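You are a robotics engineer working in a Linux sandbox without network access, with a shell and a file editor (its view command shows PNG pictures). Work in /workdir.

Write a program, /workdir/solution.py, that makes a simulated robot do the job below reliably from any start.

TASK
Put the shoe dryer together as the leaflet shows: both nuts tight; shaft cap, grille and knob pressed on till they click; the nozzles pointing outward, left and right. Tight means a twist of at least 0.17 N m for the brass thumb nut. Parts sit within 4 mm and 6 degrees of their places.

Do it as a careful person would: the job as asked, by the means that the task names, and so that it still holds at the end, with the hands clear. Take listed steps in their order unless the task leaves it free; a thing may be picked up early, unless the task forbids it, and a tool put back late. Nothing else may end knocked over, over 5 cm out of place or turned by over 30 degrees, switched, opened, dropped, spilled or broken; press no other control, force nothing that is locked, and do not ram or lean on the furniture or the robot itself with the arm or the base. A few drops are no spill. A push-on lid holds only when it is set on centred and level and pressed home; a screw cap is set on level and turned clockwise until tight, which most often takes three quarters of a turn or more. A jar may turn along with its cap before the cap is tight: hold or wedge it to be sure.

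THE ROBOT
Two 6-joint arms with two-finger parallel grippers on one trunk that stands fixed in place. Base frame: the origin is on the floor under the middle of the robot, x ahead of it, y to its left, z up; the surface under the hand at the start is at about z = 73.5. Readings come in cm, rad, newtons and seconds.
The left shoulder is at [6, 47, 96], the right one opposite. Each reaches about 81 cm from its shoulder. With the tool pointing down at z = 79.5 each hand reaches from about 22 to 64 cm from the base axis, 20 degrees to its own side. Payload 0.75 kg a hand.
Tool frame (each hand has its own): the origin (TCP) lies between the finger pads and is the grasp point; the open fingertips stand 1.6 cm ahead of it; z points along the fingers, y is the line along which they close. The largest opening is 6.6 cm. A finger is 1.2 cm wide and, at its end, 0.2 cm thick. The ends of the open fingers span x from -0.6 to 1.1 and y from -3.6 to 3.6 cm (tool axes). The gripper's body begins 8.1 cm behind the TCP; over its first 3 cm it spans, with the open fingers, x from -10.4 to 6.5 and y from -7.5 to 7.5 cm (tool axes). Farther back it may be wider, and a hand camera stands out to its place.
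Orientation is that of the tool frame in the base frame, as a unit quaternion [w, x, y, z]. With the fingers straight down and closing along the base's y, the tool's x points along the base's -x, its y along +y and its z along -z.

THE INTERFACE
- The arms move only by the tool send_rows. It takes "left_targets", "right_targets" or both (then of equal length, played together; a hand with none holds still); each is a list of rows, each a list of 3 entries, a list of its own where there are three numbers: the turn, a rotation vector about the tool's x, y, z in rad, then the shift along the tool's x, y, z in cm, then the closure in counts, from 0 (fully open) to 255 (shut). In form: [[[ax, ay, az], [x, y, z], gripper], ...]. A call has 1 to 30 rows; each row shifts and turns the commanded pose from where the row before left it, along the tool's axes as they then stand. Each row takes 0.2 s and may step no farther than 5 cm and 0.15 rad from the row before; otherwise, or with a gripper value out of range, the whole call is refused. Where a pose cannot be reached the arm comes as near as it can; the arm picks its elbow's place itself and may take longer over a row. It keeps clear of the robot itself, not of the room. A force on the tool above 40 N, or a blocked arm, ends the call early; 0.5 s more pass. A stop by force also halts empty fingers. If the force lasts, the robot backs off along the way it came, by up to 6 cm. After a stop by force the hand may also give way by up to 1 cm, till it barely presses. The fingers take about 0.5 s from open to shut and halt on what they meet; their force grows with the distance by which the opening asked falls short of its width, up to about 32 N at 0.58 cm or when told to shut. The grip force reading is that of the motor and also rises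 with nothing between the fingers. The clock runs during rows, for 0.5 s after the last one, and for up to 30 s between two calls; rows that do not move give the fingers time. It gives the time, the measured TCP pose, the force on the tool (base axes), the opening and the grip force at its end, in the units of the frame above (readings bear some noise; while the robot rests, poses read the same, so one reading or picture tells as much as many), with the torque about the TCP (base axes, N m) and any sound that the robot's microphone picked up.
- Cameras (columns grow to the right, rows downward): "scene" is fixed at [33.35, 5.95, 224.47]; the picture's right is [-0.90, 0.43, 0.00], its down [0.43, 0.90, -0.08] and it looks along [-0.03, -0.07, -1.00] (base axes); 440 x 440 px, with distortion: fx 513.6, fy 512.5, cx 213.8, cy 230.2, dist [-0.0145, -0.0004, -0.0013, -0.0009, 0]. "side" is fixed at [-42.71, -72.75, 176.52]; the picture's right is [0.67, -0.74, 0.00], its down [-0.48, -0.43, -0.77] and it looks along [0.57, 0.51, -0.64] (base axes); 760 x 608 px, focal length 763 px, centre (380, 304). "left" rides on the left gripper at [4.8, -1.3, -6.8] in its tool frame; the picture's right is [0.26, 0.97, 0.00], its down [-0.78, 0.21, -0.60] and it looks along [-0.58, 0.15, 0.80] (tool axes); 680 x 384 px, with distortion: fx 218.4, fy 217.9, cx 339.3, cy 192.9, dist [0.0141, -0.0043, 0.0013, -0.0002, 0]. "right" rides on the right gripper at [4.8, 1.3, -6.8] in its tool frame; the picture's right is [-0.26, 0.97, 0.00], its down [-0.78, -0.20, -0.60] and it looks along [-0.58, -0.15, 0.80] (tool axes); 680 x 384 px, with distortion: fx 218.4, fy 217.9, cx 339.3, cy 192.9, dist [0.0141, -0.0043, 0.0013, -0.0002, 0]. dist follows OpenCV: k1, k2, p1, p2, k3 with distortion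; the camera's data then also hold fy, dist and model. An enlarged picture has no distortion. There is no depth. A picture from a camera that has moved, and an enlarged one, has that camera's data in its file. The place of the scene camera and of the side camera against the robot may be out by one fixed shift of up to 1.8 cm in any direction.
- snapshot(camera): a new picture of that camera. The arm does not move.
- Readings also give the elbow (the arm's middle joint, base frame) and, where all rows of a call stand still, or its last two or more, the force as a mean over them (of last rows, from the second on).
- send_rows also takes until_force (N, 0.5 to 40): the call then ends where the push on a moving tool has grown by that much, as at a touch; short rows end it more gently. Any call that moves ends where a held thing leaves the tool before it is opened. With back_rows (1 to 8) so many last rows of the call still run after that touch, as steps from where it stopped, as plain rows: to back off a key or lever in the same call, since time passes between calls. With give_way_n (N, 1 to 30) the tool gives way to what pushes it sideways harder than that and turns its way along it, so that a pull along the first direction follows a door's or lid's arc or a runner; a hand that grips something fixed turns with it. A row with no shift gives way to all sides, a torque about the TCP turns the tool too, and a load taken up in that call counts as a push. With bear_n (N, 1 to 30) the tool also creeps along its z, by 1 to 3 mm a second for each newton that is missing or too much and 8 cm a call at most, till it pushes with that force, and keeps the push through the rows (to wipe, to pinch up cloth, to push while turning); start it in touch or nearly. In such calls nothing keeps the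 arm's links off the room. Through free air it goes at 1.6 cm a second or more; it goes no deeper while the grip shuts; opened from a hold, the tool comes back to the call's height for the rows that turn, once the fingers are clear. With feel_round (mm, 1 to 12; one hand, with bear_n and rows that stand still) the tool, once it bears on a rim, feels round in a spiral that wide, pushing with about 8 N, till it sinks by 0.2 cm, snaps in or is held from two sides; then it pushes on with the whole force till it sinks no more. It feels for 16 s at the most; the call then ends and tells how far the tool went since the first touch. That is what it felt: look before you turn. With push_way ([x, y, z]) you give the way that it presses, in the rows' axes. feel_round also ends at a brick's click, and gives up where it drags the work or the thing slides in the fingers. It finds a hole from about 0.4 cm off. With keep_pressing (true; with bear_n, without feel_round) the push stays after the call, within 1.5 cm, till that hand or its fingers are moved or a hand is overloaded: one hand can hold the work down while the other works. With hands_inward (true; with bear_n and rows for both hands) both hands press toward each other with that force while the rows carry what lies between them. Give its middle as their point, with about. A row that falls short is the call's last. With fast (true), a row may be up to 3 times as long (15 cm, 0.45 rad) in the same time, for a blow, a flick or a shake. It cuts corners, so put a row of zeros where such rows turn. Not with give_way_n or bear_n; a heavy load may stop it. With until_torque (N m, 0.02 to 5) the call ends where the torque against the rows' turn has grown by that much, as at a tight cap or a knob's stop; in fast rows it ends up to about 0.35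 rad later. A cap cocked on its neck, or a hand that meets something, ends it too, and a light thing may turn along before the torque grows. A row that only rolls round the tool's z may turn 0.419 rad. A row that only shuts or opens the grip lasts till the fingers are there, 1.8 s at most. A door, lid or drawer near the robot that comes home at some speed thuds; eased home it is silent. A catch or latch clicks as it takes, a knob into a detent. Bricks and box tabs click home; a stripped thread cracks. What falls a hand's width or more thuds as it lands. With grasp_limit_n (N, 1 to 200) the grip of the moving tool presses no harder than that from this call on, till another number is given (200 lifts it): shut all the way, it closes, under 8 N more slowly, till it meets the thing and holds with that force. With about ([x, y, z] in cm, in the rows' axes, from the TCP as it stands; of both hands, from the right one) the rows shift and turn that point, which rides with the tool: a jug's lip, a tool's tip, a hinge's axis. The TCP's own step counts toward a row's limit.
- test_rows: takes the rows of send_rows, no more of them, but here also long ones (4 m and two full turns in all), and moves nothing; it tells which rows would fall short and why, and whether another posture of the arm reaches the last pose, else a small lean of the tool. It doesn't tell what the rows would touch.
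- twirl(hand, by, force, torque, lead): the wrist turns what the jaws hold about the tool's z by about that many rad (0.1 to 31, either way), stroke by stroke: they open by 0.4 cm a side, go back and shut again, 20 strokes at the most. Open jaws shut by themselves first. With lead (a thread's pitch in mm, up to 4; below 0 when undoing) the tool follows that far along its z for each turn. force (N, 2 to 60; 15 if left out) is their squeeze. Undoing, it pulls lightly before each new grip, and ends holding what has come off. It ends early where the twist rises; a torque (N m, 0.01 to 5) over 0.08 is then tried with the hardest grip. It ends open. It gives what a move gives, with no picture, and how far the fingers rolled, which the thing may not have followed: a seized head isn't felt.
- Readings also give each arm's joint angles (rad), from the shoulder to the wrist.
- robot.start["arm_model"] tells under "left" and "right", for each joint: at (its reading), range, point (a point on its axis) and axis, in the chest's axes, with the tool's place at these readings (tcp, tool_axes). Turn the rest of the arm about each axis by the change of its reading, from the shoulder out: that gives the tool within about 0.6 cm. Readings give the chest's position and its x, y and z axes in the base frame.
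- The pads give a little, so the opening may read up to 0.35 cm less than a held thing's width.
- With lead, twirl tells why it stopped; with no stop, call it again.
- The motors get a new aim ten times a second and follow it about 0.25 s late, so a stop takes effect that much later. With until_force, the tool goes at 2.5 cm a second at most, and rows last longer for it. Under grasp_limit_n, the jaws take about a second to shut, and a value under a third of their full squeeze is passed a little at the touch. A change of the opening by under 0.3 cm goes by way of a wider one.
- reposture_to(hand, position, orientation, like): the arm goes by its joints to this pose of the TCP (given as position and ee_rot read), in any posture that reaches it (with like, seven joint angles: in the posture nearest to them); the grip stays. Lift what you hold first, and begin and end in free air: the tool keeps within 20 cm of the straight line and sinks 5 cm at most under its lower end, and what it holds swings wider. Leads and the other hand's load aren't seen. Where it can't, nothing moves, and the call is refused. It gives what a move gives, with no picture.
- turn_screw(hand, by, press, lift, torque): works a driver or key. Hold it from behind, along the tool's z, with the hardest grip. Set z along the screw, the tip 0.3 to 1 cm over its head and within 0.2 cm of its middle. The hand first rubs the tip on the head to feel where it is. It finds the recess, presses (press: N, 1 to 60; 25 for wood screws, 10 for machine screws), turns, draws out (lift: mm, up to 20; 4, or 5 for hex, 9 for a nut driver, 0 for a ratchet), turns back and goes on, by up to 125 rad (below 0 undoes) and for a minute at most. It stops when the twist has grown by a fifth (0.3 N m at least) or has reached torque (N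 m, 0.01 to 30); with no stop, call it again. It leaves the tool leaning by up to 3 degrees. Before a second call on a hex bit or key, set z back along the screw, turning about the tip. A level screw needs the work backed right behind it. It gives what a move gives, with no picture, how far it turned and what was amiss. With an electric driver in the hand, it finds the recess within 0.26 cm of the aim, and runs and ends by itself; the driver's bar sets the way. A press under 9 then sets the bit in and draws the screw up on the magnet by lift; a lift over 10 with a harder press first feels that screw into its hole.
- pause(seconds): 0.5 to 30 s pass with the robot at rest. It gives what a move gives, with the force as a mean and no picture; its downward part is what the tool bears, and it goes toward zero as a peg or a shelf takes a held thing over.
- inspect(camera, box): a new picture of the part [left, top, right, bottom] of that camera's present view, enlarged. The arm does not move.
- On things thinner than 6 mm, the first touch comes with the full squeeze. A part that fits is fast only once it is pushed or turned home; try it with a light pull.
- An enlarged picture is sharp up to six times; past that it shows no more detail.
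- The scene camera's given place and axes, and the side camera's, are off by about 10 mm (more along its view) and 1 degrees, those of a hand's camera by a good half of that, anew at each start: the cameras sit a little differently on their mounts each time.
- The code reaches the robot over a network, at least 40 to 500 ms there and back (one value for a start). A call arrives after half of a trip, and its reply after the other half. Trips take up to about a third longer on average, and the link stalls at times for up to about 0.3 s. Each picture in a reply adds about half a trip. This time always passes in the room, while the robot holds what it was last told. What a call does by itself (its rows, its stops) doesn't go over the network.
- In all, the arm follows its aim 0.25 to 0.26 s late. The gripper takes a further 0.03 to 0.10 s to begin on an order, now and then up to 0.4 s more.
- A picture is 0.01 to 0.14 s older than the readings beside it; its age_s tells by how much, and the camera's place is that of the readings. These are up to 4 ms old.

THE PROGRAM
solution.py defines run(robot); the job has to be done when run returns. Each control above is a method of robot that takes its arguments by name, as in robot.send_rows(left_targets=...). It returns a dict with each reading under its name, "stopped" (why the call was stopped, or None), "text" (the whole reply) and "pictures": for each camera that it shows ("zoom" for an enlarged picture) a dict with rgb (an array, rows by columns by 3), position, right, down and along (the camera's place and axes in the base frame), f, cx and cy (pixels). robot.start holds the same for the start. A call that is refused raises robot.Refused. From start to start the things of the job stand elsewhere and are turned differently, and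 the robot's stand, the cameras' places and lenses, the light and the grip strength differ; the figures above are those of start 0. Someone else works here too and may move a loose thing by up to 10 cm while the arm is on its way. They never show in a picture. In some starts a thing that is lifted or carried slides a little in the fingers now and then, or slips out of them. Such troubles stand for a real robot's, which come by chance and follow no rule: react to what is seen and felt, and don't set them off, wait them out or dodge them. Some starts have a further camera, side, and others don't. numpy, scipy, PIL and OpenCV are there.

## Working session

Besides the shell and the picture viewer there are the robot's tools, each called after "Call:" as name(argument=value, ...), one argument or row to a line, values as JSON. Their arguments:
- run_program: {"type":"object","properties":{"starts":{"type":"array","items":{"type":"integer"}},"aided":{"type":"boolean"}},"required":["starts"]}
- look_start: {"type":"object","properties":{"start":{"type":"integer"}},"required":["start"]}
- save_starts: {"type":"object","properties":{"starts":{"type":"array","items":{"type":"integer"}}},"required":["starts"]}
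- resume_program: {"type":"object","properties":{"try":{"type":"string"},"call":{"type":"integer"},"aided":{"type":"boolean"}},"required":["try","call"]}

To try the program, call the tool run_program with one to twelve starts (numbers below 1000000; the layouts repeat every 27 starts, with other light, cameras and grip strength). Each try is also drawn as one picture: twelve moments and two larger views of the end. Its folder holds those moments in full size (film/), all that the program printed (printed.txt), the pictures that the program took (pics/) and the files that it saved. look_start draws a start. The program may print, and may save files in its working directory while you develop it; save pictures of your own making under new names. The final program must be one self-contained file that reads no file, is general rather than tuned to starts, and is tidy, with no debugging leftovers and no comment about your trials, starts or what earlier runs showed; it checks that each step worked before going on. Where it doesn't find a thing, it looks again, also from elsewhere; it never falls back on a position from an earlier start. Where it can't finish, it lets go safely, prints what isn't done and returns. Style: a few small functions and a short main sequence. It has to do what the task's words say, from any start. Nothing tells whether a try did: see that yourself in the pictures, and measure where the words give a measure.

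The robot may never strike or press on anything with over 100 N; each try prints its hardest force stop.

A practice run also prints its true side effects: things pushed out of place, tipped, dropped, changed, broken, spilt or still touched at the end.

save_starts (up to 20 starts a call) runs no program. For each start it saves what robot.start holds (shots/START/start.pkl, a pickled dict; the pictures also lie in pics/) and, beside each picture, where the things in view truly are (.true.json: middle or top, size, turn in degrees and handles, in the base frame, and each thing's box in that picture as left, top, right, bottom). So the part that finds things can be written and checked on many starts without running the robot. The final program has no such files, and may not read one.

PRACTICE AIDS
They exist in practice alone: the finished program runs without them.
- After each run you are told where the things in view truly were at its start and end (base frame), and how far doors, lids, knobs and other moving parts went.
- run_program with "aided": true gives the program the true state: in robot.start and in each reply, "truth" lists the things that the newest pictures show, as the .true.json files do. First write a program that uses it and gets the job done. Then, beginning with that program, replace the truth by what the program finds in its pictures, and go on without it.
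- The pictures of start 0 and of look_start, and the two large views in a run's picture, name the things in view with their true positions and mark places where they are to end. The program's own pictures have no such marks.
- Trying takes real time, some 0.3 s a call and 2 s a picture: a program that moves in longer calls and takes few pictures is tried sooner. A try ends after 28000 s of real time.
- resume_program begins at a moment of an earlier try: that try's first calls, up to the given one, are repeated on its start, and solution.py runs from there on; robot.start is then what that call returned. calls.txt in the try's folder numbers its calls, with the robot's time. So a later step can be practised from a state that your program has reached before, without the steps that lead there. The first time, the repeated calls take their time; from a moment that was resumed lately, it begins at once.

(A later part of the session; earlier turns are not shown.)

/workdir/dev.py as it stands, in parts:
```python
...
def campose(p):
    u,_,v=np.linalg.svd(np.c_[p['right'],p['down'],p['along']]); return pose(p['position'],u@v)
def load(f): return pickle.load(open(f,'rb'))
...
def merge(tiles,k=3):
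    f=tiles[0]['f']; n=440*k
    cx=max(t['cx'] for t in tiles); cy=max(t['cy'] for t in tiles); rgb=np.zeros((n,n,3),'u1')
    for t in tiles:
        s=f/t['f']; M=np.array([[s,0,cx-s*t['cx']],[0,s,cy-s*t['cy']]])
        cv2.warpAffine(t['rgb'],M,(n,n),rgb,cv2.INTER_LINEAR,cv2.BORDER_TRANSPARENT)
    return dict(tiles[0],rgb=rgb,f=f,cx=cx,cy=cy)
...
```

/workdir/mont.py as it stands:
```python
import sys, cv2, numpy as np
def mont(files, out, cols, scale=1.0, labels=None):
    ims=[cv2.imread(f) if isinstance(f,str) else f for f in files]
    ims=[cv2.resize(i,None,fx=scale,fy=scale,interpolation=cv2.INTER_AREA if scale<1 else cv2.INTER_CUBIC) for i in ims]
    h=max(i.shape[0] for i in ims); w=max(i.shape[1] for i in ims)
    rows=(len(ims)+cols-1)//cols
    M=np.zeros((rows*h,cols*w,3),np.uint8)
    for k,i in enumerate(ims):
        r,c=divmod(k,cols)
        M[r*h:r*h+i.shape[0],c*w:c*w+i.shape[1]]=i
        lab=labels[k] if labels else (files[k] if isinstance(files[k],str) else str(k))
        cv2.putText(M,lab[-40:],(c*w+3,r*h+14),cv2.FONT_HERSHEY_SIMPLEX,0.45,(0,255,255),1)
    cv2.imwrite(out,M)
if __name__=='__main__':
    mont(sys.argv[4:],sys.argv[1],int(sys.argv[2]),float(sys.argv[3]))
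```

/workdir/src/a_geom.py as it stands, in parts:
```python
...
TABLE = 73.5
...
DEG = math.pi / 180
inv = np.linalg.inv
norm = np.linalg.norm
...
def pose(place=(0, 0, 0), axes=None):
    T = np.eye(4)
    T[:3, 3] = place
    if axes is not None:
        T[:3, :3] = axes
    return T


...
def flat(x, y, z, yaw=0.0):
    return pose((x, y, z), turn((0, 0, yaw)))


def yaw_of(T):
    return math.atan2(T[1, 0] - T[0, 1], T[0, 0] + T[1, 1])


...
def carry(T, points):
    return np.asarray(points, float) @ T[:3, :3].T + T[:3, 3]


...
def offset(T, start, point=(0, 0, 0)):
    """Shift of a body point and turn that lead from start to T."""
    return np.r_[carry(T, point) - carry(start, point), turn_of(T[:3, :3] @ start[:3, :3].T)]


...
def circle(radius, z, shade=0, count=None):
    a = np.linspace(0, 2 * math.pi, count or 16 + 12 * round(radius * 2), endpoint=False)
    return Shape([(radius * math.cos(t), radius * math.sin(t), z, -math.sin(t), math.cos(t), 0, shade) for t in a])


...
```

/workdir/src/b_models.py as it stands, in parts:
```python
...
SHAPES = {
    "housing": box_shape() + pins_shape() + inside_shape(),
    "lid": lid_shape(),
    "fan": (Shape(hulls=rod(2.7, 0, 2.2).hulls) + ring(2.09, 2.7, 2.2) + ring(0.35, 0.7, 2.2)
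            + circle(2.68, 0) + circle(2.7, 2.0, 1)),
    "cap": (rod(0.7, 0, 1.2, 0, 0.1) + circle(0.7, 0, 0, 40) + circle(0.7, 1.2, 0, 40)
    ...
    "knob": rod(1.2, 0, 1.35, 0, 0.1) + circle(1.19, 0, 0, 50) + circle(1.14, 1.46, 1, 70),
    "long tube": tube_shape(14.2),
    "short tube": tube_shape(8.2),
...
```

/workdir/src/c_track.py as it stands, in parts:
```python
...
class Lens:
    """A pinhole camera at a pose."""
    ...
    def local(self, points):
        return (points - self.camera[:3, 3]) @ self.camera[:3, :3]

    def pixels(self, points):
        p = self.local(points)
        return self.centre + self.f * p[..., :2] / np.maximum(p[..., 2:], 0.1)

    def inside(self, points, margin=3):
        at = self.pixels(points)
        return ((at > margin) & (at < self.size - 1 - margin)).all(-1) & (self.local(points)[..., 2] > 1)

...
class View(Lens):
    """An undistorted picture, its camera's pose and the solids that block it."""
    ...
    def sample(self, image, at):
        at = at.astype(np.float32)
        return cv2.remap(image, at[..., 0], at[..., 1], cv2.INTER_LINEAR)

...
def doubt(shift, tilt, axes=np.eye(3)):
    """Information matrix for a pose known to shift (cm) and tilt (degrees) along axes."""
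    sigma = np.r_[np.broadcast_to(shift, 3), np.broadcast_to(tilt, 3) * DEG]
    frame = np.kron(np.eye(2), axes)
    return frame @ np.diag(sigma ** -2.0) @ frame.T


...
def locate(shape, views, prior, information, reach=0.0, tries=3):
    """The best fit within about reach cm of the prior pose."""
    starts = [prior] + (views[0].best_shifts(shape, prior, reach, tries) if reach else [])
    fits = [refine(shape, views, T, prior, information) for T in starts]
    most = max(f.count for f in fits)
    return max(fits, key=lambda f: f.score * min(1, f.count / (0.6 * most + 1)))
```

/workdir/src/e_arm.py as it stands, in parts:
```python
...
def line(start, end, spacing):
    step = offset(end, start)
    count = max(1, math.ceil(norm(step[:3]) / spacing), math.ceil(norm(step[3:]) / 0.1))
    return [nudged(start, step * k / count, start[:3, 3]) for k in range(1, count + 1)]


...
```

View /workdir/start0/pics/000_side.png

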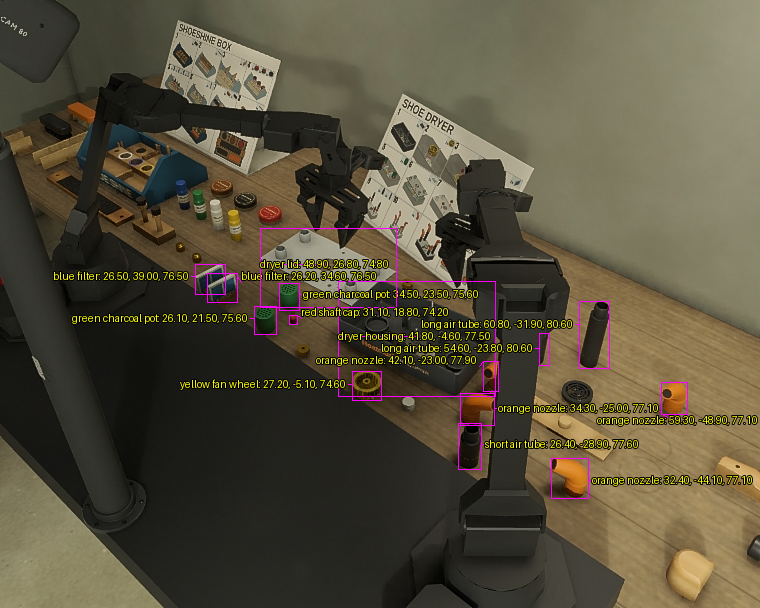

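```bash
cd /workdir && export OMP_NUM_THREADS=1 && rm -f v/a.png && cat > t14.py <<'E'
from dev import *
s=int(sys.argv[1])
d=load(glob.glob(f'runs/01[0-2]_start{s}/survey.pkl')[0])
m=merge(d['tiles'])
cv2.imwrite('v/a.png',m['rgb'][:,:,::-1])
print(d['truth'][0])
E
python t14.py 19
```

```text
{'name': 'dryer housing', 'centre': [39.0, 6.5, 77.5], 'size': [27.0, 15.0, 8.0], 'yaw': -90.0, 'tilt': 0, 'foot_top_z': [73.5, 81.5]}
```

View /workdir/v/a.png

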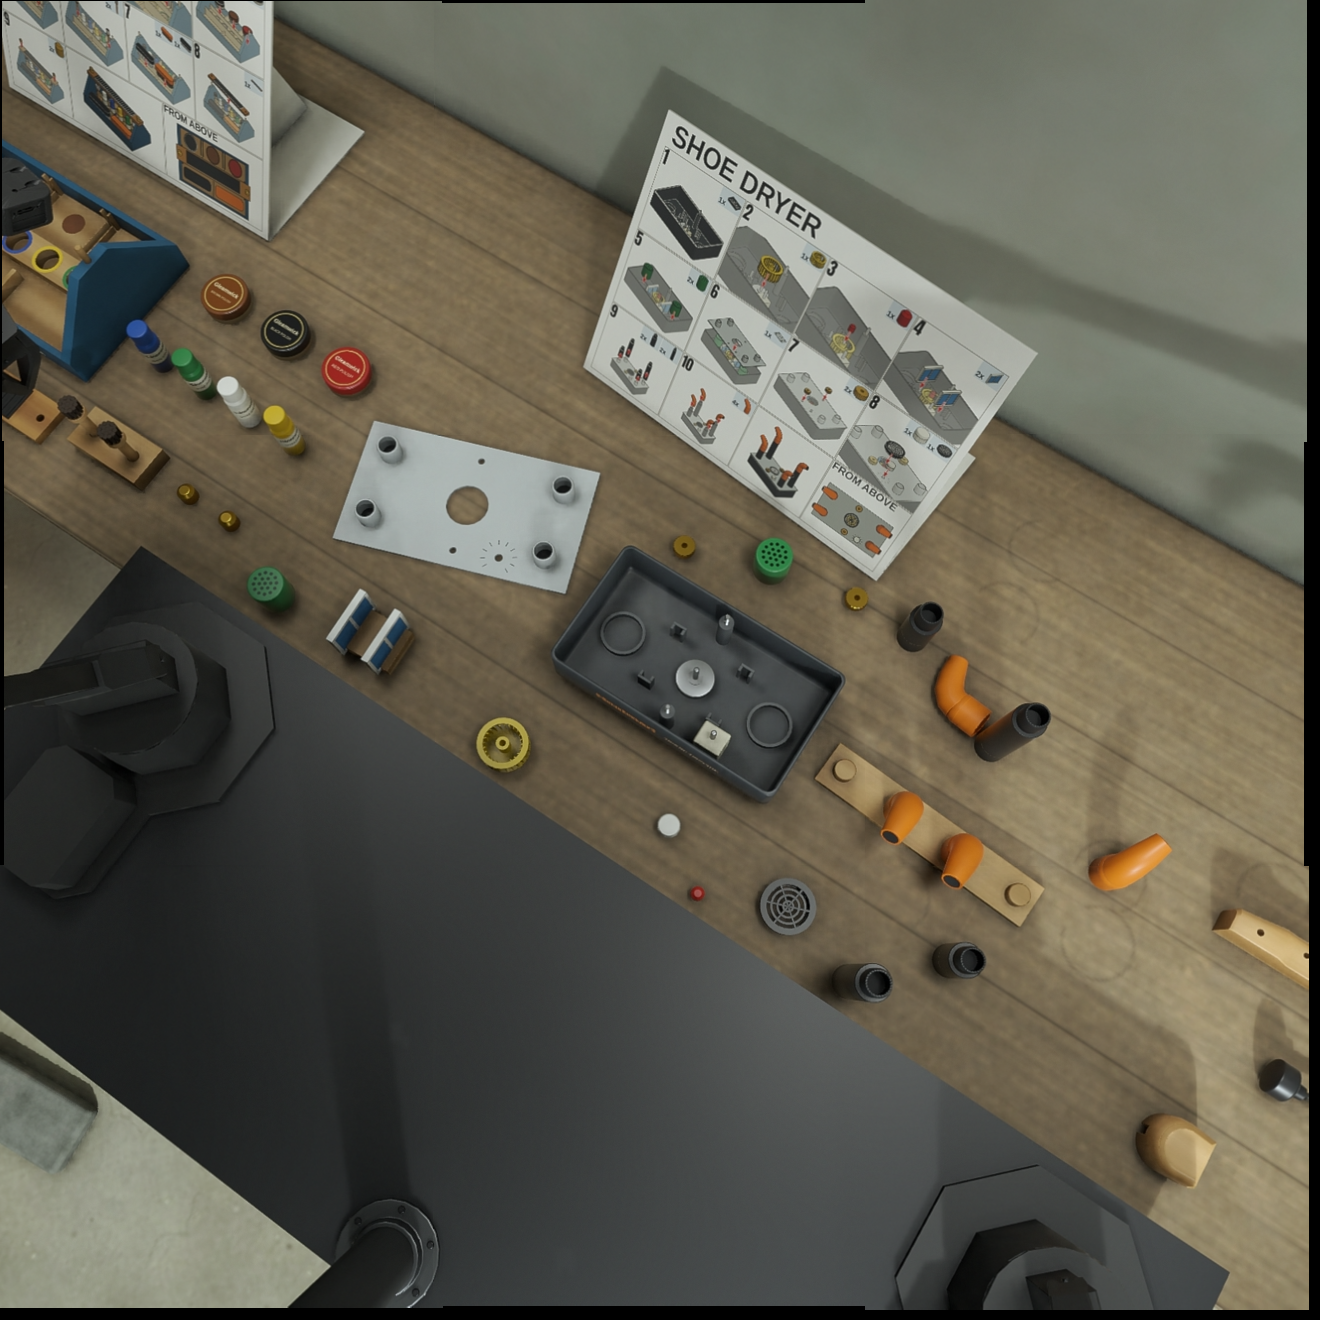

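```bash
cd /workdir && export OMP_NUM_THREADS=1 && rm -f v/a.png && cat >> dev.py <<'E'
def survey(s): return load(glob.glob(f'/workdir/runs/01[0-2]_start{s}/survey.pkl')[0])
E
cat > t14.py <<'E'
from dev import *
ims=[]
for s in range(27):
    d=survey(s)
    m=merge(d['tiles']); L=Lens(m,campose(m))
    # rectified: x up, y left
    k=2.6
    ys,xs=np.meshgrid(np.arange(75,-75,-1/k),np.arange(90,8,-1/k))
    at=L.pixels(np.stack([xs,ys,np.full_like(xs,TABLE)],-1)).astype('f4')
    ims.append(cv2.remap(cv2.GaussianBlur(m['rgb'],(0,0),1.2),at[...,0],at[...,1],cv2.INTER_LINEAR)[:,:,::-1])
mont(ims,'v/a.png',4)
E
python t14.py
```

```text
(no output)
```

View /workdir/v/a.png

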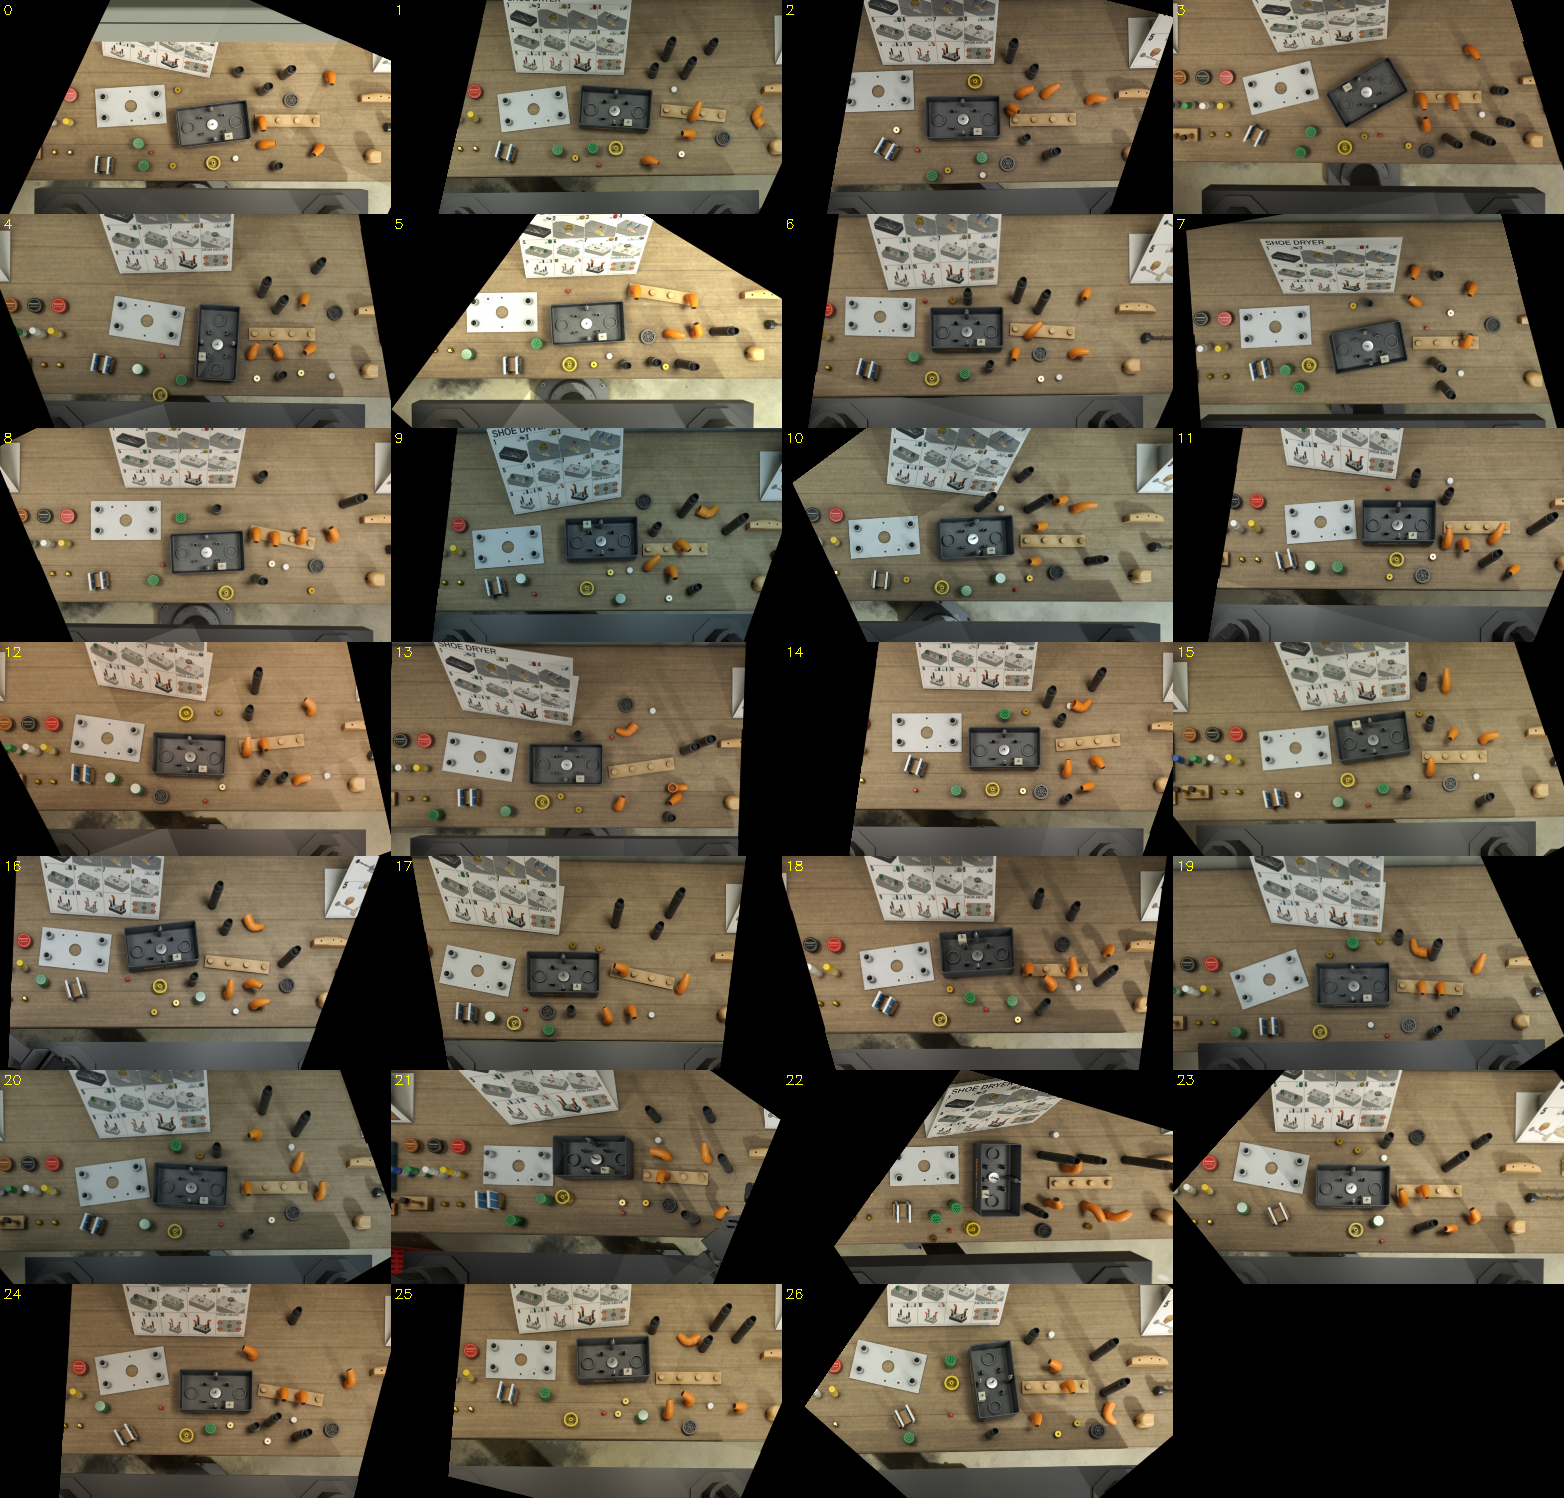

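```bash
cd /workdir && export OMP_NUM_THREADS=1 && rm -f v/a.png && cat >> dev.py <<'E'
NAMES={'dryer housing':'housing','dryer lid':'lid','yellow fan wheel':'fan','red shaft cap':'cap','blue filter':'filter','green charcoal pot':'pot','long air tube':'long tube','short air tube':'short tube','orange nozzle':'nozzle'}
def truths(tr):
    out={}
    for t in tr:
        if t['name'] not in NAMES: continue
        k=NAMES[t['name']]; T=flat(*t['centre'][:2],t['foot_top_z'][0],t.get('yaw',0)*DEG)
        if k=='nozzle' and t.get('tilt',0)<5: T=T@pose((-1.4,0,0))
        out[(k,)+tuple(np.round(t['centre'],0))]=(k,T,t)
    return list(out.values())
E
cat > t14.py <<'E'
from dev import *
import matplotlib; matplotlib.use('Agg'); import matplotlib.pyplot as plt
pts={}
for s in range(27):
    d=survey(s); m=merge(d['tiles']); V=View(m,campose(m)); tr=truths(d['truth'])
    H=[T for k,T,t in tr if k=='housing'][0]
    f=locate(SHAPES['housing'],[V],H,doubt([5,5,.01],[.01,.01,3]),6)
    V=View(m,H@inv(f.T)@V.camera)
    g=np.array([(x,y,TABLE) for x in range(28,66,2) for y in range(-50,50,2)],float); g=g[V.inside(g)]
    lg=np.log(cv2.GaussianBlur(V.rgb.astype('f4'),(0,0),1)+8); wood=np.median(V.sample(lg,V.pixels(g)[None])[0],0)
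    c=lg-wood; F=np.dstack([c[...,0]-c[...,1],c[...,2]-(c[...,0]+c[...,1])/2,c.mean(2)])
    print(s,len(tr),round(f.score,2),offset(f.T,H)[[0,1,5]],np.exp(wood),end=' | ')
    pts.setdefault('wood',[]).append(V.sample(F,V.pixels(g)[None])[0][::10])
    for k,T,t in tr:
        if t.get('tilt',0)>5: continue
        ff=locate(SHAPES[k],[V],T,doubt([1,1,.01],[.01,.01,3]),1.5)
        print(k[:3],'%.2f'%ff.score,end=' ')
        p=np.concatenate([h.middle+w*(h.corners-h.middle) for h in SHAPES[k].hulls for w in(.3,.7)]); p=p[np.random.permutation(len(p))[:15]]
        pts.setdefault(k,[]).append(V.sample(F,V.pixels(carry(ff.T,p))[None])[0])
    print()
fig,ax=plt.subplots(1,2,figsize=(16,8))
for k,col in dict(wood='brown',fan='y',cap='r',filter='b',pot='g',nozzle='orange',lid='c',housing='m').items()|{('long tube','k')}:
    p=np.concatenate(pts[k]); ax[0].plot(p[:,0],p[:,1],'.',color=col,ms=2); ax[1].plot(p[:,2],p[:,1],'.',color=col,ms=2)
ax[0].grid();ax[1].grid();plt.tight_layout();plt.savefig('v/a.png',dpi=80)
E
time python t14.py
```

```text
Traceback (most recent call last):
  File "/workdir/t14.py", line 2, in <module>
    import matplotlib; matplotlib.use('Agg'); import matplotlib.pyplot as plt
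    ^^^^^^^^^^^^^^^^^
ModuleNotFoundError: No module named 'matplotlib'

real	0m0.835s
user	0m0.701s
sys	0m0.108s
```

```bash
cd /workdir && export OMP_NUM_THREADS=1 && rm -f v/a.png && python - <<'E'
t=open('t14.py').read()
t=t.replace("import matplotlib; matplotlib.use('Agg'); import matplotlib.pyplot as plt\n","")
t=t[:t.index('fig,ax')]+'''
im=np.full((700,1400,3),255,'u1')
for g in np.arange(-2,2.1,.5):
    for o in(0,700):
        cv2.line(im,(o+int(350+g*170),0),(o+int(350+g*170),700),(200,200,200) if g else (0,0,0))
    cv2.line(im,(0,int(350-g*170)),(1400,int(350-g*170)),(200,200,200) if g else (0,0,0))
for k,col in {'wood':(40,70,120),'fan':(0,200,200),'cap':(0,0,255),'filter':(255,0,0),'pot':(0,180,0),'nozzle':(0,140,255),'lid':(200,200,0),'housing':(200,0,200),'long tube':(0,0,0)}.items():
    for a,b,l in np.concatenate(pts[k]):
        cv2.circle(im,(int(350+a*170),int(350-b*170)),1,col,-1); cv2.circle(im,(int(1050+l*170),int(350-b*170)),1,col,-1)
cv2.imwrite('v/a.png',im)
'''
open('t14.py','w').write(t)
E
time python t14.py | cut -c1-230
```

```text
0 16 0.61 [ 0.4  -1.76  0.  ] [164.52 139.93 103.62] | hou 0.61 fan 0.85 fil 0.65 pot 0.45 fil 0.68 pot 0.52 lid 0.50 lon 0.61 noz 0.62 lon 0.60 noz 0.60 sho 0.54 noz 0.71 sho 0.61 noz 0.61 cap 0.82 
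1 16 0.52 [-2.65 -1.43  0.01] [132.64 120.01  90.9 ] | hou 0.52 fan 0.81 fil 0.65 pot 0.50 fil 0.65 pot 0.49 lid 0.32 lon 0.53 noz 0.53 lon 0.54 noz 0.74 sho 0.58 noz 0.49 sho 0.62 cap 0.83 
2 16 0.48 [-0.11 -1.04  0.02] [124.39 107.    84.69] | hou 0.48 fan 0.82 fil 0.68 pot 0.59 fil 0.72 pot 0.54 lid 0.53 lon 0.72 lon 0.59 noz 0.70 sho 0.67 noz 0.65 sho 0.68 noz 0.70 cap 0.85 
3 16 0.58 [ 2.21 -0.78  0.01] [130.04 109.16  81.93] | hou 0.58 fan 0.84 fil 0.61 pot 0.72 fil 0.62 pot 0.66 lid 0.58 lon 0.57 noz 0.66 lon 0.58 noz 0.63 sho 0.66 noz 0.65 sho 0.68 noz 0.65 cap 0.73 
4 16 0.48 [ 0.5   0.85 -0.  ] [130.49 114.6   88.11] | hou 0.48 fan 0.76 fil 0.61 pot 0.40 fil 0.63 pot 0.62 lid 0.39 lon 0.72 noz 0.71 lon 0.69 noz 0.71 sho 0.66 noz 0.66 sho 0.63 noz 0.72 cap 0.78 
5 16 0.61 [ 1.68  1.88 -0.01] [191.07 165.76 123.06] | hou 0.61 fan 0.86 fil 0.56 pot 0.46 fil 0.66 pot 0.49 lid 0.55 lon 0.56 noz 0.61 lon 0.53 noz 0.54 sho 0.55 noz 0.52 sho 0.62 noz 0.59 cap 0.75 
6 16 0.59 [0.42 2.59 0.01] [135.51 119.03  92.78] | hou 0.59 fan 0.84 fil 0.66 pot 0.58 fil 0.70 pot 0.53 lid 0.57 lon 0.67 noz 0.64 lon 0.67 noz 0.53 sho 0.62 noz 0.66 sho 0.66 noz 0.62 cap 0.60 
7 16 0.53 [-2.91 -0.67 -0.  ] [136.74 121.99  94.72] | hou 0.53 fan 0.82 fil 0.60 pot 0.63 fil 0.64 pot 0.71 lid 0.64 lon 0.63 noz 0.71 lon 0.63 noz 0.68 sho 0.58 noz 0.59 sho 0.50 noz 0.60 cap 0.79 
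8 16 0.57 [-2.19 -1.21 -0.01] [156.42 135.86 105.39] | hou 0.57 fan 0.80 fil 0.69 pot 0.72 fil 0.71 pot 0.62 lid 0.60 lon 0.68 noz 0.69 lon 0.59 noz 0.70 sho 0.60 noz 0.67 sho 0.63 noz 0.68 cap 0.68 
9 16 0.56 [-0.31 -0.75 -0.  ] [ 99.63 102.79  85.94] | hou 0.56 fan 0.79 fil 0.67 pot 0.41 fil 0.69 pot 0.35 lid 0.33 lon 0.58 noz 0.51 lon 0.61 noz 0.62 sho 0.61 noz 0.59 sho 0.64 cap 0.82 
10 16 0.52 [-1.65 -0.36 -0.  ] [114.75 108.62  90.75] | hou 0.52 fan 0.80 fil 0.78 pot 0.41 fil 0.79 pot 0.39 lid 0.43 lon 0.62 noz 0.61 lon 0.62 noz 0.63 sho 0.62 noz 0.56 sho 0.61 noz 0.53 cap 0.76 
11 16 0.5 [ 3.32 -2.46 -0.01] [139.91 123.91  98.08] | hou 0.49 fan 0.84 fil 0.62 pot 0.37 fil 0.61 pot 0.51 lid 0.59 lon 0.72 noz 0.58 lon 0.72 noz 0.64 sho 0.63 noz 0.60 sho 0.67 noz 0.67 cap 0.66 
12 16 0.58 [ 0.33 -0.43 -0.01] [156.07 125.79  91.55] | hou 0.58 fan 0.82 fil 0.62 pot 0.39 fil 0.67 pot 0.34 lid 0.49 lon 0.61 noz 0.56 lon 0.61 noz 0.60 sho 0.61 noz 0.69 sho 0.63 noz 0.67 cap 0.81 
13 16 0.59 [-1.17  0.95 -0.  ] [127.04 108.87  84.55] | hou 0.59 fan 0.80 fil 0.63 pot 0.42 fil 0.67 pot 0.62 lid 0.60 lon 0.68 lon 0.68 noz 0.73 sho 0.60 noz 0.65 sho 0.62 cap 0.77 
14 16 0.57 [ 0.32 -0.27 -0.01] [155.1  131.97 102.41] | hou 0.57 fan 0.81 fil 0.63 pot 0.42 fil 0.65 pot 0.59 lid 0.45 lon 0.55 noz 0.60 lon 0.58 sho 0.59 noz 0.62 sho 0.58 noz 0.61 cap 0.83 
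15 16 0.57 [1.85 0.43 0.01] [143.28 127.39  94.36] | hou 0.57 fan 0.81 fil 0.64 pot 0.59 fil 0.65 pot 0.42 lid 0.48 lon 0.52 noz 0.58 lon 0.43 noz 0.50 sho 0.54 noz 0.51 sho 0.56 noz 0.58 cap 0.78 
16 16 0.58 [-1.    1.04  0.  ] [141.53 126.4  103.27] | hou 0.58 fan 0.80 fil 0.65 pot 0.39 fil 0.63 pot 0.37 lid 0.46 lon 0.54 noz 0.57 lon 0.60 sho 0.58 noz 0.56 sho 0.54 noz 0.57 cap 0.76 
17 16 0.61 [-0.51  2.18 -0.01] [133.83 115.49  86.26] | hou 0.60 fan 0.84 fil 0.66 pot 0.41 fil 0.67 pot 0.56 lid 0.65 lon 0.60 noz 0.58 lon 0.58 noz 0.64 sho 0.62 noz 0.63 sho 0.61 noz 0.50 cap 0.83 
18 16 0.63 [-2.47 -0.95  0.01] [129.58 109.17  83.42] | hou 0.63 fan 0.84 fil 0.70 pot 0.68 fil 0.72 pot 0.48 lid 0.64 lon 0.71 noz 0.57 lon 0.53 noz 0.67 sho 0.65 noz 0.66 sho 0.66 noz 0.60 cap 0.79 
19 16 0.5 [ 0.72 -1.05  0.01] [127.3  112.75  87.44] | hou 0.50 fan 0.84 fil 0.67 pot 0.48 fil 0.67 pot 0.74 lid 0.57 lon 0.63 lon 0.62 noz 0.62 sho 0.69 noz 0.67 sho 0.63 noz 0.69 cap 0.83 
20 16 0.48 [ 1.09 -1.41  0.01] [101.76  95.48  77.98] | hou 0.48 fan 0.84 fil 0.66 pot 0.45 fil 0.66 pot 0.76 lid 0.59 lon 0.67 noz 0.63 lon 0.69 noz 0.74 sho 0.55 noz 0.69 sho 0.68 noz 0.73 cap 0.81 
21 16 0.63 [ 1.53 -2.22 -0.01] [110.57  96.    73.36] | hou 0.63 fan 0.81 fil 0.62 pot 0.49 fil 0.62 pot 0.62 lid 0.63 lon 0.48 noz 0.59 lon 0.64 noz 0.65 sho 0.66 noz 0.56 sho 0.64 noz 0.67 cap 0.77 
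22 16 0.34 [2.89 2.94 0.  ] [136.5  118.54  90.43] | hou 0.34 fan 0.59 fil 0.63 pot 0.45 fil 0.61 pot 0.44 lid 0.29 lon 0.37 noz 0.48 lon 0.38 noz 0.37 sho 0.43 noz 0.42 sho 0.49 noz 0.42 cap 0.59 
23 16 0.54 [ 0.27  0.37 -0.01] [141.46 121.29  93.93] | hou 0.54 fan 0.82 fil 0.66 pot 0.38 fil 0.69 pot 0.40 lid 0.56 lon 0.62 noz 0.52 lon 0.60 noz 0.59 sho 0.64 noz 0.64 sho 0.57 noz 0.61 cap 0.78 
24 16 0.6 [-0.74 -0.61 -0.01] [135.61 111.02  80.64] | hou 0.60 fan 0.82 fil 0.64 pot 0.55 fil 0.65 pot 0.35 lid 0.51 lon 0.58 noz 0.61 lon 0.59 noz 0.57 sho 0.51 noz 0.59 sho 0.57 noz 0.62 cap 0.77 
25 16 0.61 [ 0.52 -0.68 -0.01] [145.07 123.63  88.43] | hou 0.61 fan 0.85 fil 0.67 pot 0.63 fil 0.71 pot 0.42 lid 0.58 lon 0.69 noz 0.67 lon 0.66 sho 0.63 noz 0.67 sho 0.65 noz 0.68 cap 0.76 
26 16 0.51 [ 1.48 -0.8   0.02] [141.16 122.02  91.37] | hou 0.51 fan 0.82 fil 0.66 pot 0.74 fil 0.71 pot 0.71 lid 0.54 lon 0.75 noz 0.68 lon 0.75 noz 0.73 sho 0.59 noz 0.68 sho 0.66 cap 0.72 
real	1m37.214s
user	1m25.195s
sys	0m13.488s
```

View /workdir/v/a.png

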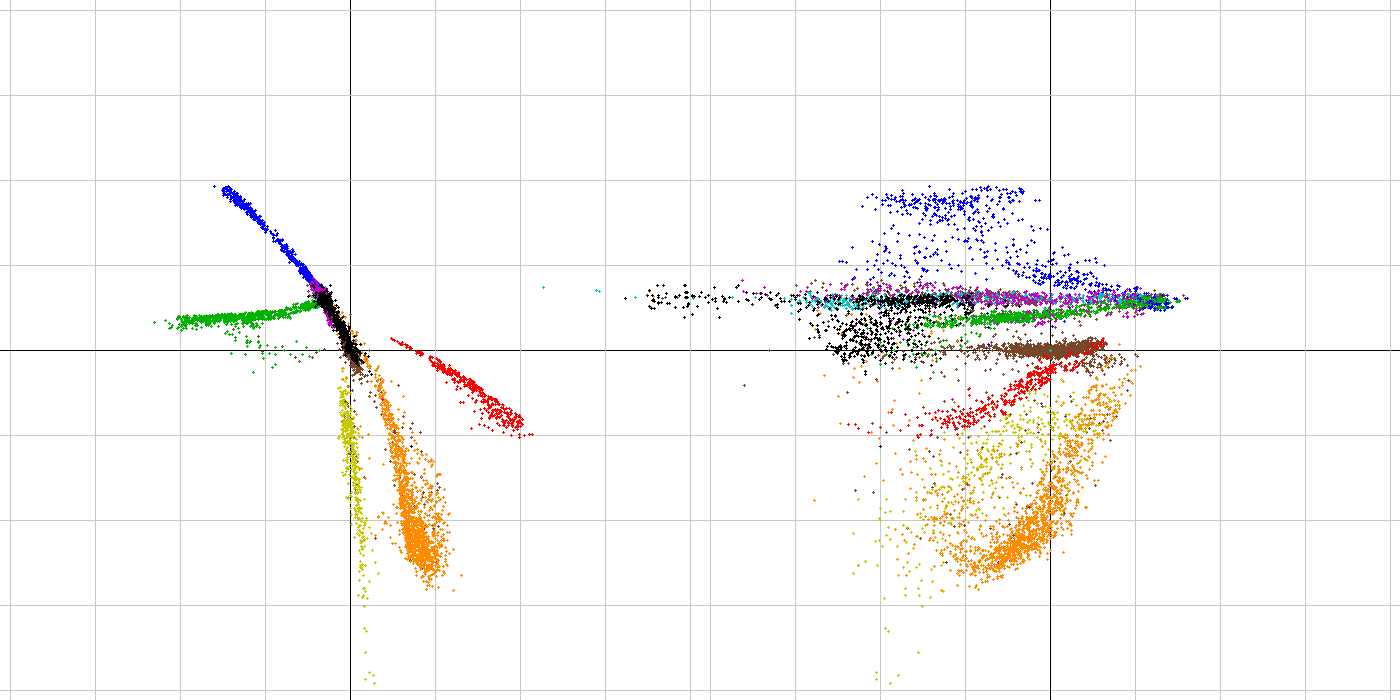

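```bash
cd /workdir && export OMP_NUM_THREADS=1 && rm -f v/a.png && cat > t15.py <<'E'
from dev import *
ims=[]
for s in range(27):
    d=survey(s); tr=truths(d['truth'])
    for k,T,t in tr:
        if t.get('tilt',0)>2:
            print(s,t)
            if s in (2,13,14,1) :
                m=merge(d['tiles']); vs=[(m,campose(m))]+[(p,c) for side,q,c,tool,p in d['hand']]; c=np.array(t['centre']); row=[]
                for p,cam in sorted(vs,key=lambda v:-v[0]['f']/norm(v[1][:3,3]-c)):
                    L=Lens(p,cam)
                    if not L.inside(c,30): continue
                    r=int(9*L.f/L.local(c)[2]); u,v=L.pixels(c)
                    row.append(cv2.resize(cv2.getRectSubPix(p['rgb'][:,:,::-1].copy(),(2*r,2*r),(u,v)),(260,260),interpolation=cv2.INTER_CUBIC))
                ims+=(row+[row[0]*0]*4)[:4]
mont(ims,'v/a.png',4)
E
python t15.py
```

```text
1 {'name': 'orange nozzle', 'centre': [46.9, -64.5, 75.0], 'size': [6.2, 3.4, 7.3], 'yaw': -57.0, 'tilt': 102, 'foot_top_z': [72.6, 77.5]}
2 {'name': 'orange nozzle', 'centre': [46.5, -11.9, 77.9], 'size': [6.2, 3.4, 7.3], 'yaw': -145.0, 'tilt': 17, 'foot_top_z': [73.4, 82.4]}
9 {'name': 'orange nozzle', 'centre': [58.1, -45.9, 75.0], 'size': [6.2, 3.4, 7.3], 'yaw': -25.0, 'tilt': 102, 'foot_top_z': [72.6, 77.5]}
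13 {'name': 'orange nozzle', 'centre': [57.4, -15.9, 75.0], 'size': [6.2, 3.4, 7.3], 'yaw': 49.0, 'tilt': 102, 'foot_top_z': [72.6, 77.5]}
13 {'name': 'orange nozzle', 'centre': [35.5, -35.3, 75.8], 'size': [6.2, 3.4, 7.3], 'yaw': -79.0, 'tilt': 155, 'foot_top_z': [71.0, 80.6]}
14 {'name': 'orange nozzle', 'centre': [65.5, -39.6, 75.4], 'size': [6.2, 3.4, 7.3], 'yaw': -22.0, 'tilt': 118, 'foot_top_z': [71.9, 79.0]}
16 {'name': 'orange nozzle', 'centre': [64.6, -23.4, 75.0], 'size': [6.2, 3.4, 7.3], 'yaw': -64.0, 'tilt': 102, 'foot_top_z': [72.6, 77.5]}
19 {'name': 'orange nozzle', 'centre': [53.0, -17.9, 75.0], 'size': [6.2, 3.4, 7.3], 'yaw': -11.0, 'tilt': 102, 'foot_top_z': [72.6, 77.5]}
25 {'name': 'orange nozzle', 'centre': [68.3, -38.1, 75.0], 'size': [6.2, 3.4, 7.3], 'yaw': 24.0, 'tilt': 102, 'foot_top_z': [72.6, 77.5]}
26 {'name': 'orange nozzle', 'centre': [37.7, -48.7, 75.0], 'size': [6.2, 3.4, 7.3], 'yaw': -109.0, 'tilt': 102, 'foot_top_z': [72.6, 77.5]}
```

View /workdir/v/a.png

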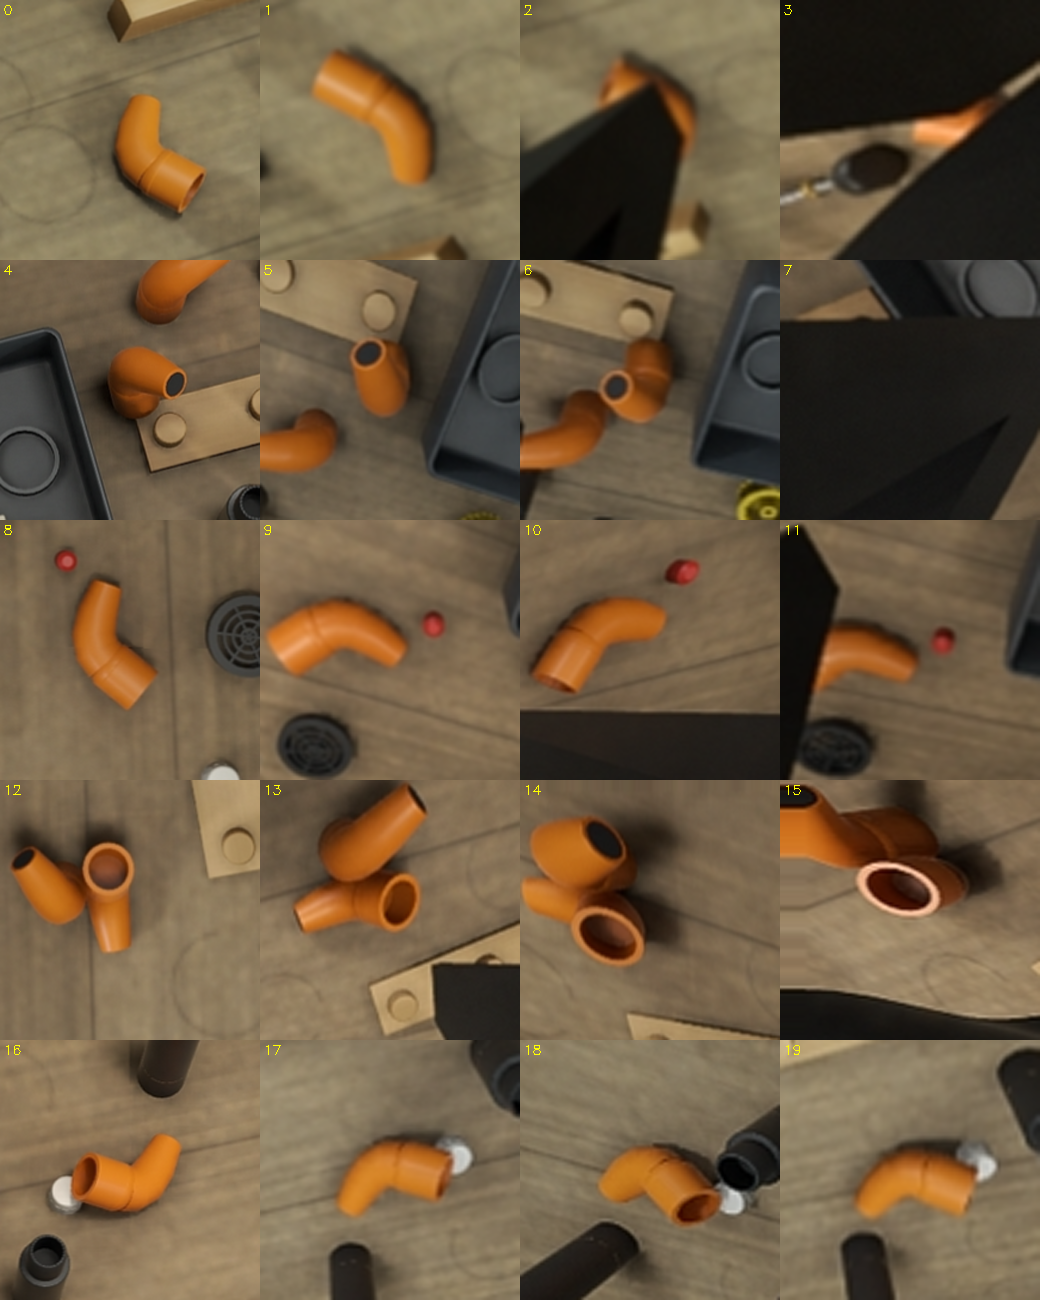

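```bash
cd /workdir && export OMP_NUM_THREADS=1 && rm -f v/a.png && cat >> dev.py <<'E'
def scene_view(s):
    d=survey(s); m=merge(d['tiles']); V=View(m,campose(m)); tr=truths(d['truth'])
    H=[T for k,T,t in tr if k=='housing'][0]
    f=locate(SHAPES['housing'],[V],H,doubt([5,5,.01],[.01,.01,3]),6)
    return d,m,View(m,H@inv(f.T)@V.camera),tr
def rectify(V,T,x,y,k=20,grid=True):
    xs,ys=np.meshgrid(np.arange(-x,x,1/k),np.arange(y,-y,-1/k))
    at=V.pixels(carry(T,np.stack([xs,ys,0*xs],-1))).astype('f4')
    im=cv2.remap(V.rgb,at[...,0],at[...,1],cv2.INTER_CUBIC)[:,:,::-1].copy()
    if grid:
        for a in range(-x,x+1):
            for b in range(-y,y+1): cv2.circle(im,(int((a+x)*k),int((y-b)*k)),2 if a%5==0 and b%5==0 else 0,(0,255,0),-1)
    return im
E
cat > t15.py <<'E'
from dev import *
ims=[]
d,m,V,tr=scene_view(19)
N=[T for k,T,t in tr if k=='nozzle' and T[2,3]>74]; print([n[:3,3] for n in N],V.eye)
c=(N[0][:3,3]+N[1][:3,3])/2; v=N[1][:3,3]-N[0][:3,3]
ims.append(rectify(V,flat(*c,math.atan2(v[1],v[0])),15,8))
F=[T for k,T,t in tr if k=='filter']; c=(F[0][:3,3]+F[1][:3,3])/2
ims.append(rectify(V,flat(c[0],c[1],TABLE+.6,yaw_of(F[0])),15,8))
for side,q,cam,tool,p in d['hand']:
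    L=Lens(p,cam)
    for cc,rr in((c,7),((N[0][:3,3]+N[1][:3,3])/2,14)):
        if L.inside(cc,20) and norm(L.eye-cc)<48:
            r=int(rr*L.f/L.local(cc)[2]); u,v=L.pixels(cc)
            ims.append(cv2.resize(cv2.getRectSubPix(p['rgb'][:,:,::-1].copy(),(int(3.75*r),2*r),(u,v)),(600,320),interpolation=cv2.INTER_CUBIC))
mont(ims[:8],'v/a.png',2)
for s in (1,3,5,7,9,19,20,22,25):
    d=survey(s); m=merge(d['tiles']); print(s,m['position'])
E
python t15.py
```

```text
[array([ 38.7, -18.7,  74.3]), array([ 38.2, -25.7,  74.3])] [ 10.21  -4.78 184.41]
1 [  2.42   1.04 220.78]
3 [ 56.41   7.36 185.8 ]
5 [ 40.74  10.08 184.41]
7 [ 56.11   3.21 187.21]
9 [  9.25   2.28 185.94]
19 [ 11.04  -6.11 184.41]
20 [ 16.12  -8.47 181.86]
22 [ 67.37  43.42 157.32]
25 [ -2.19   3.76 214.71]
```

View /workdir/v/a.png

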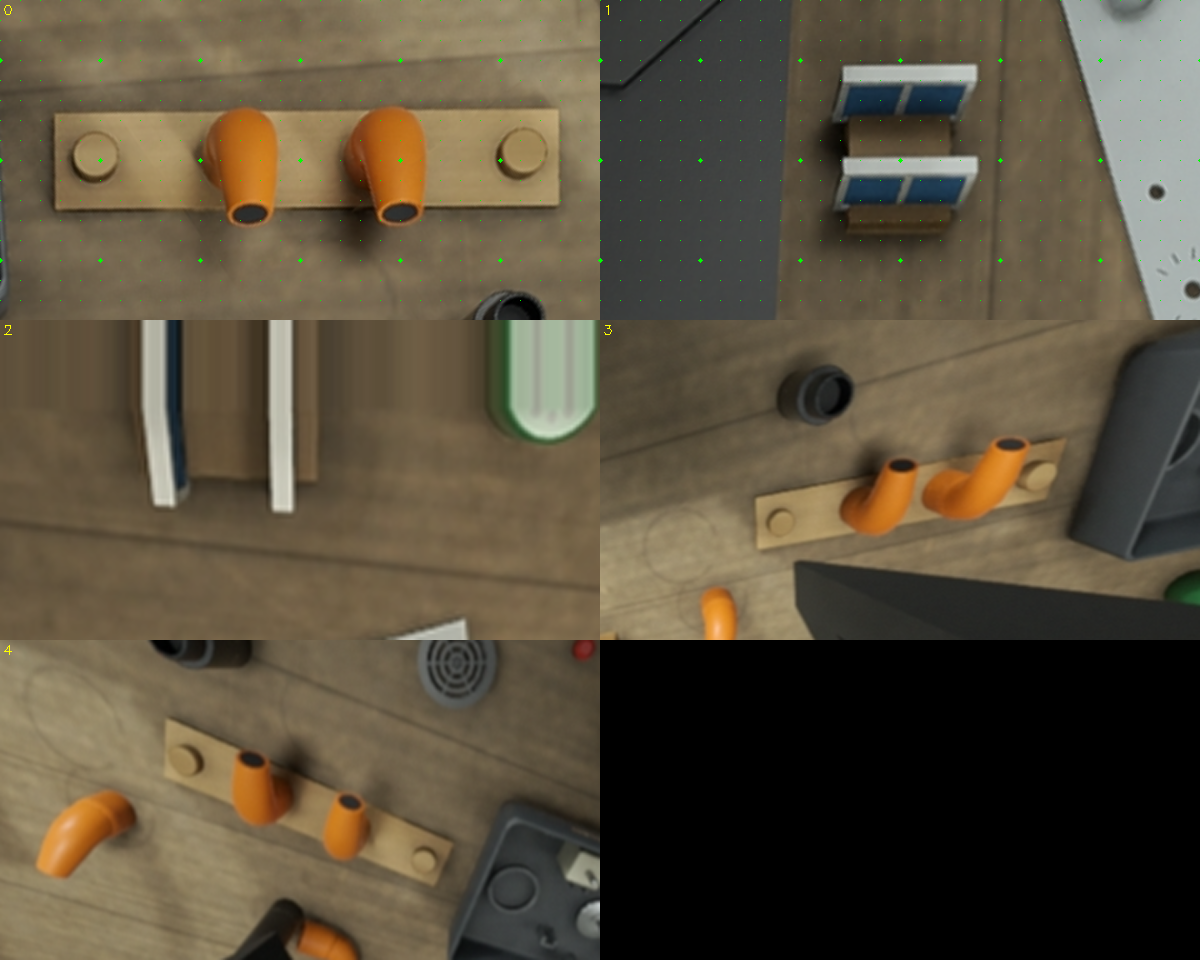

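```bash
cd /workdir && export OMP_NUM_THREADS=1 && rm -f v/a.png && cat > t15.py <<'E'
from dev import *
ims=[];lab=[]
for s in (19,4,22,3,7,5):
    d,m,V,tr=scene_view(s)
    im=rectify(V,flat(18,0,TABLE,-math.pi/2),70,12,10,False)
    for x in range(6,31,2): cv2.line(im,(0,int((30-x)*10)),(1400,int((30-x)*10)),(0,255,0) if x%10==0 else (0,90,0))
    ims.append((255*(im/255.)**.6).astype('u1')); lab.append(f'{s} {V.eye.round(1)}')
    print(s,[(k,T[:2,3]) for k,T,t in tr if T[0,3]<24])
mont(ims,'v/a.png',1,1,lab)
E
python t15.py
```

```text
19 [('fan', array([22. , 19.4])), ('filter', array([23.8, 40.2])), ('pot', array([22. , 50.1])), ('long tube', array([ 21.3, -23. ])), ('cap', array([20.3, -5.8]))]
4 [('fan', array([20.2, 11.9]))]
22 []
3 []
7 []
5 []
```

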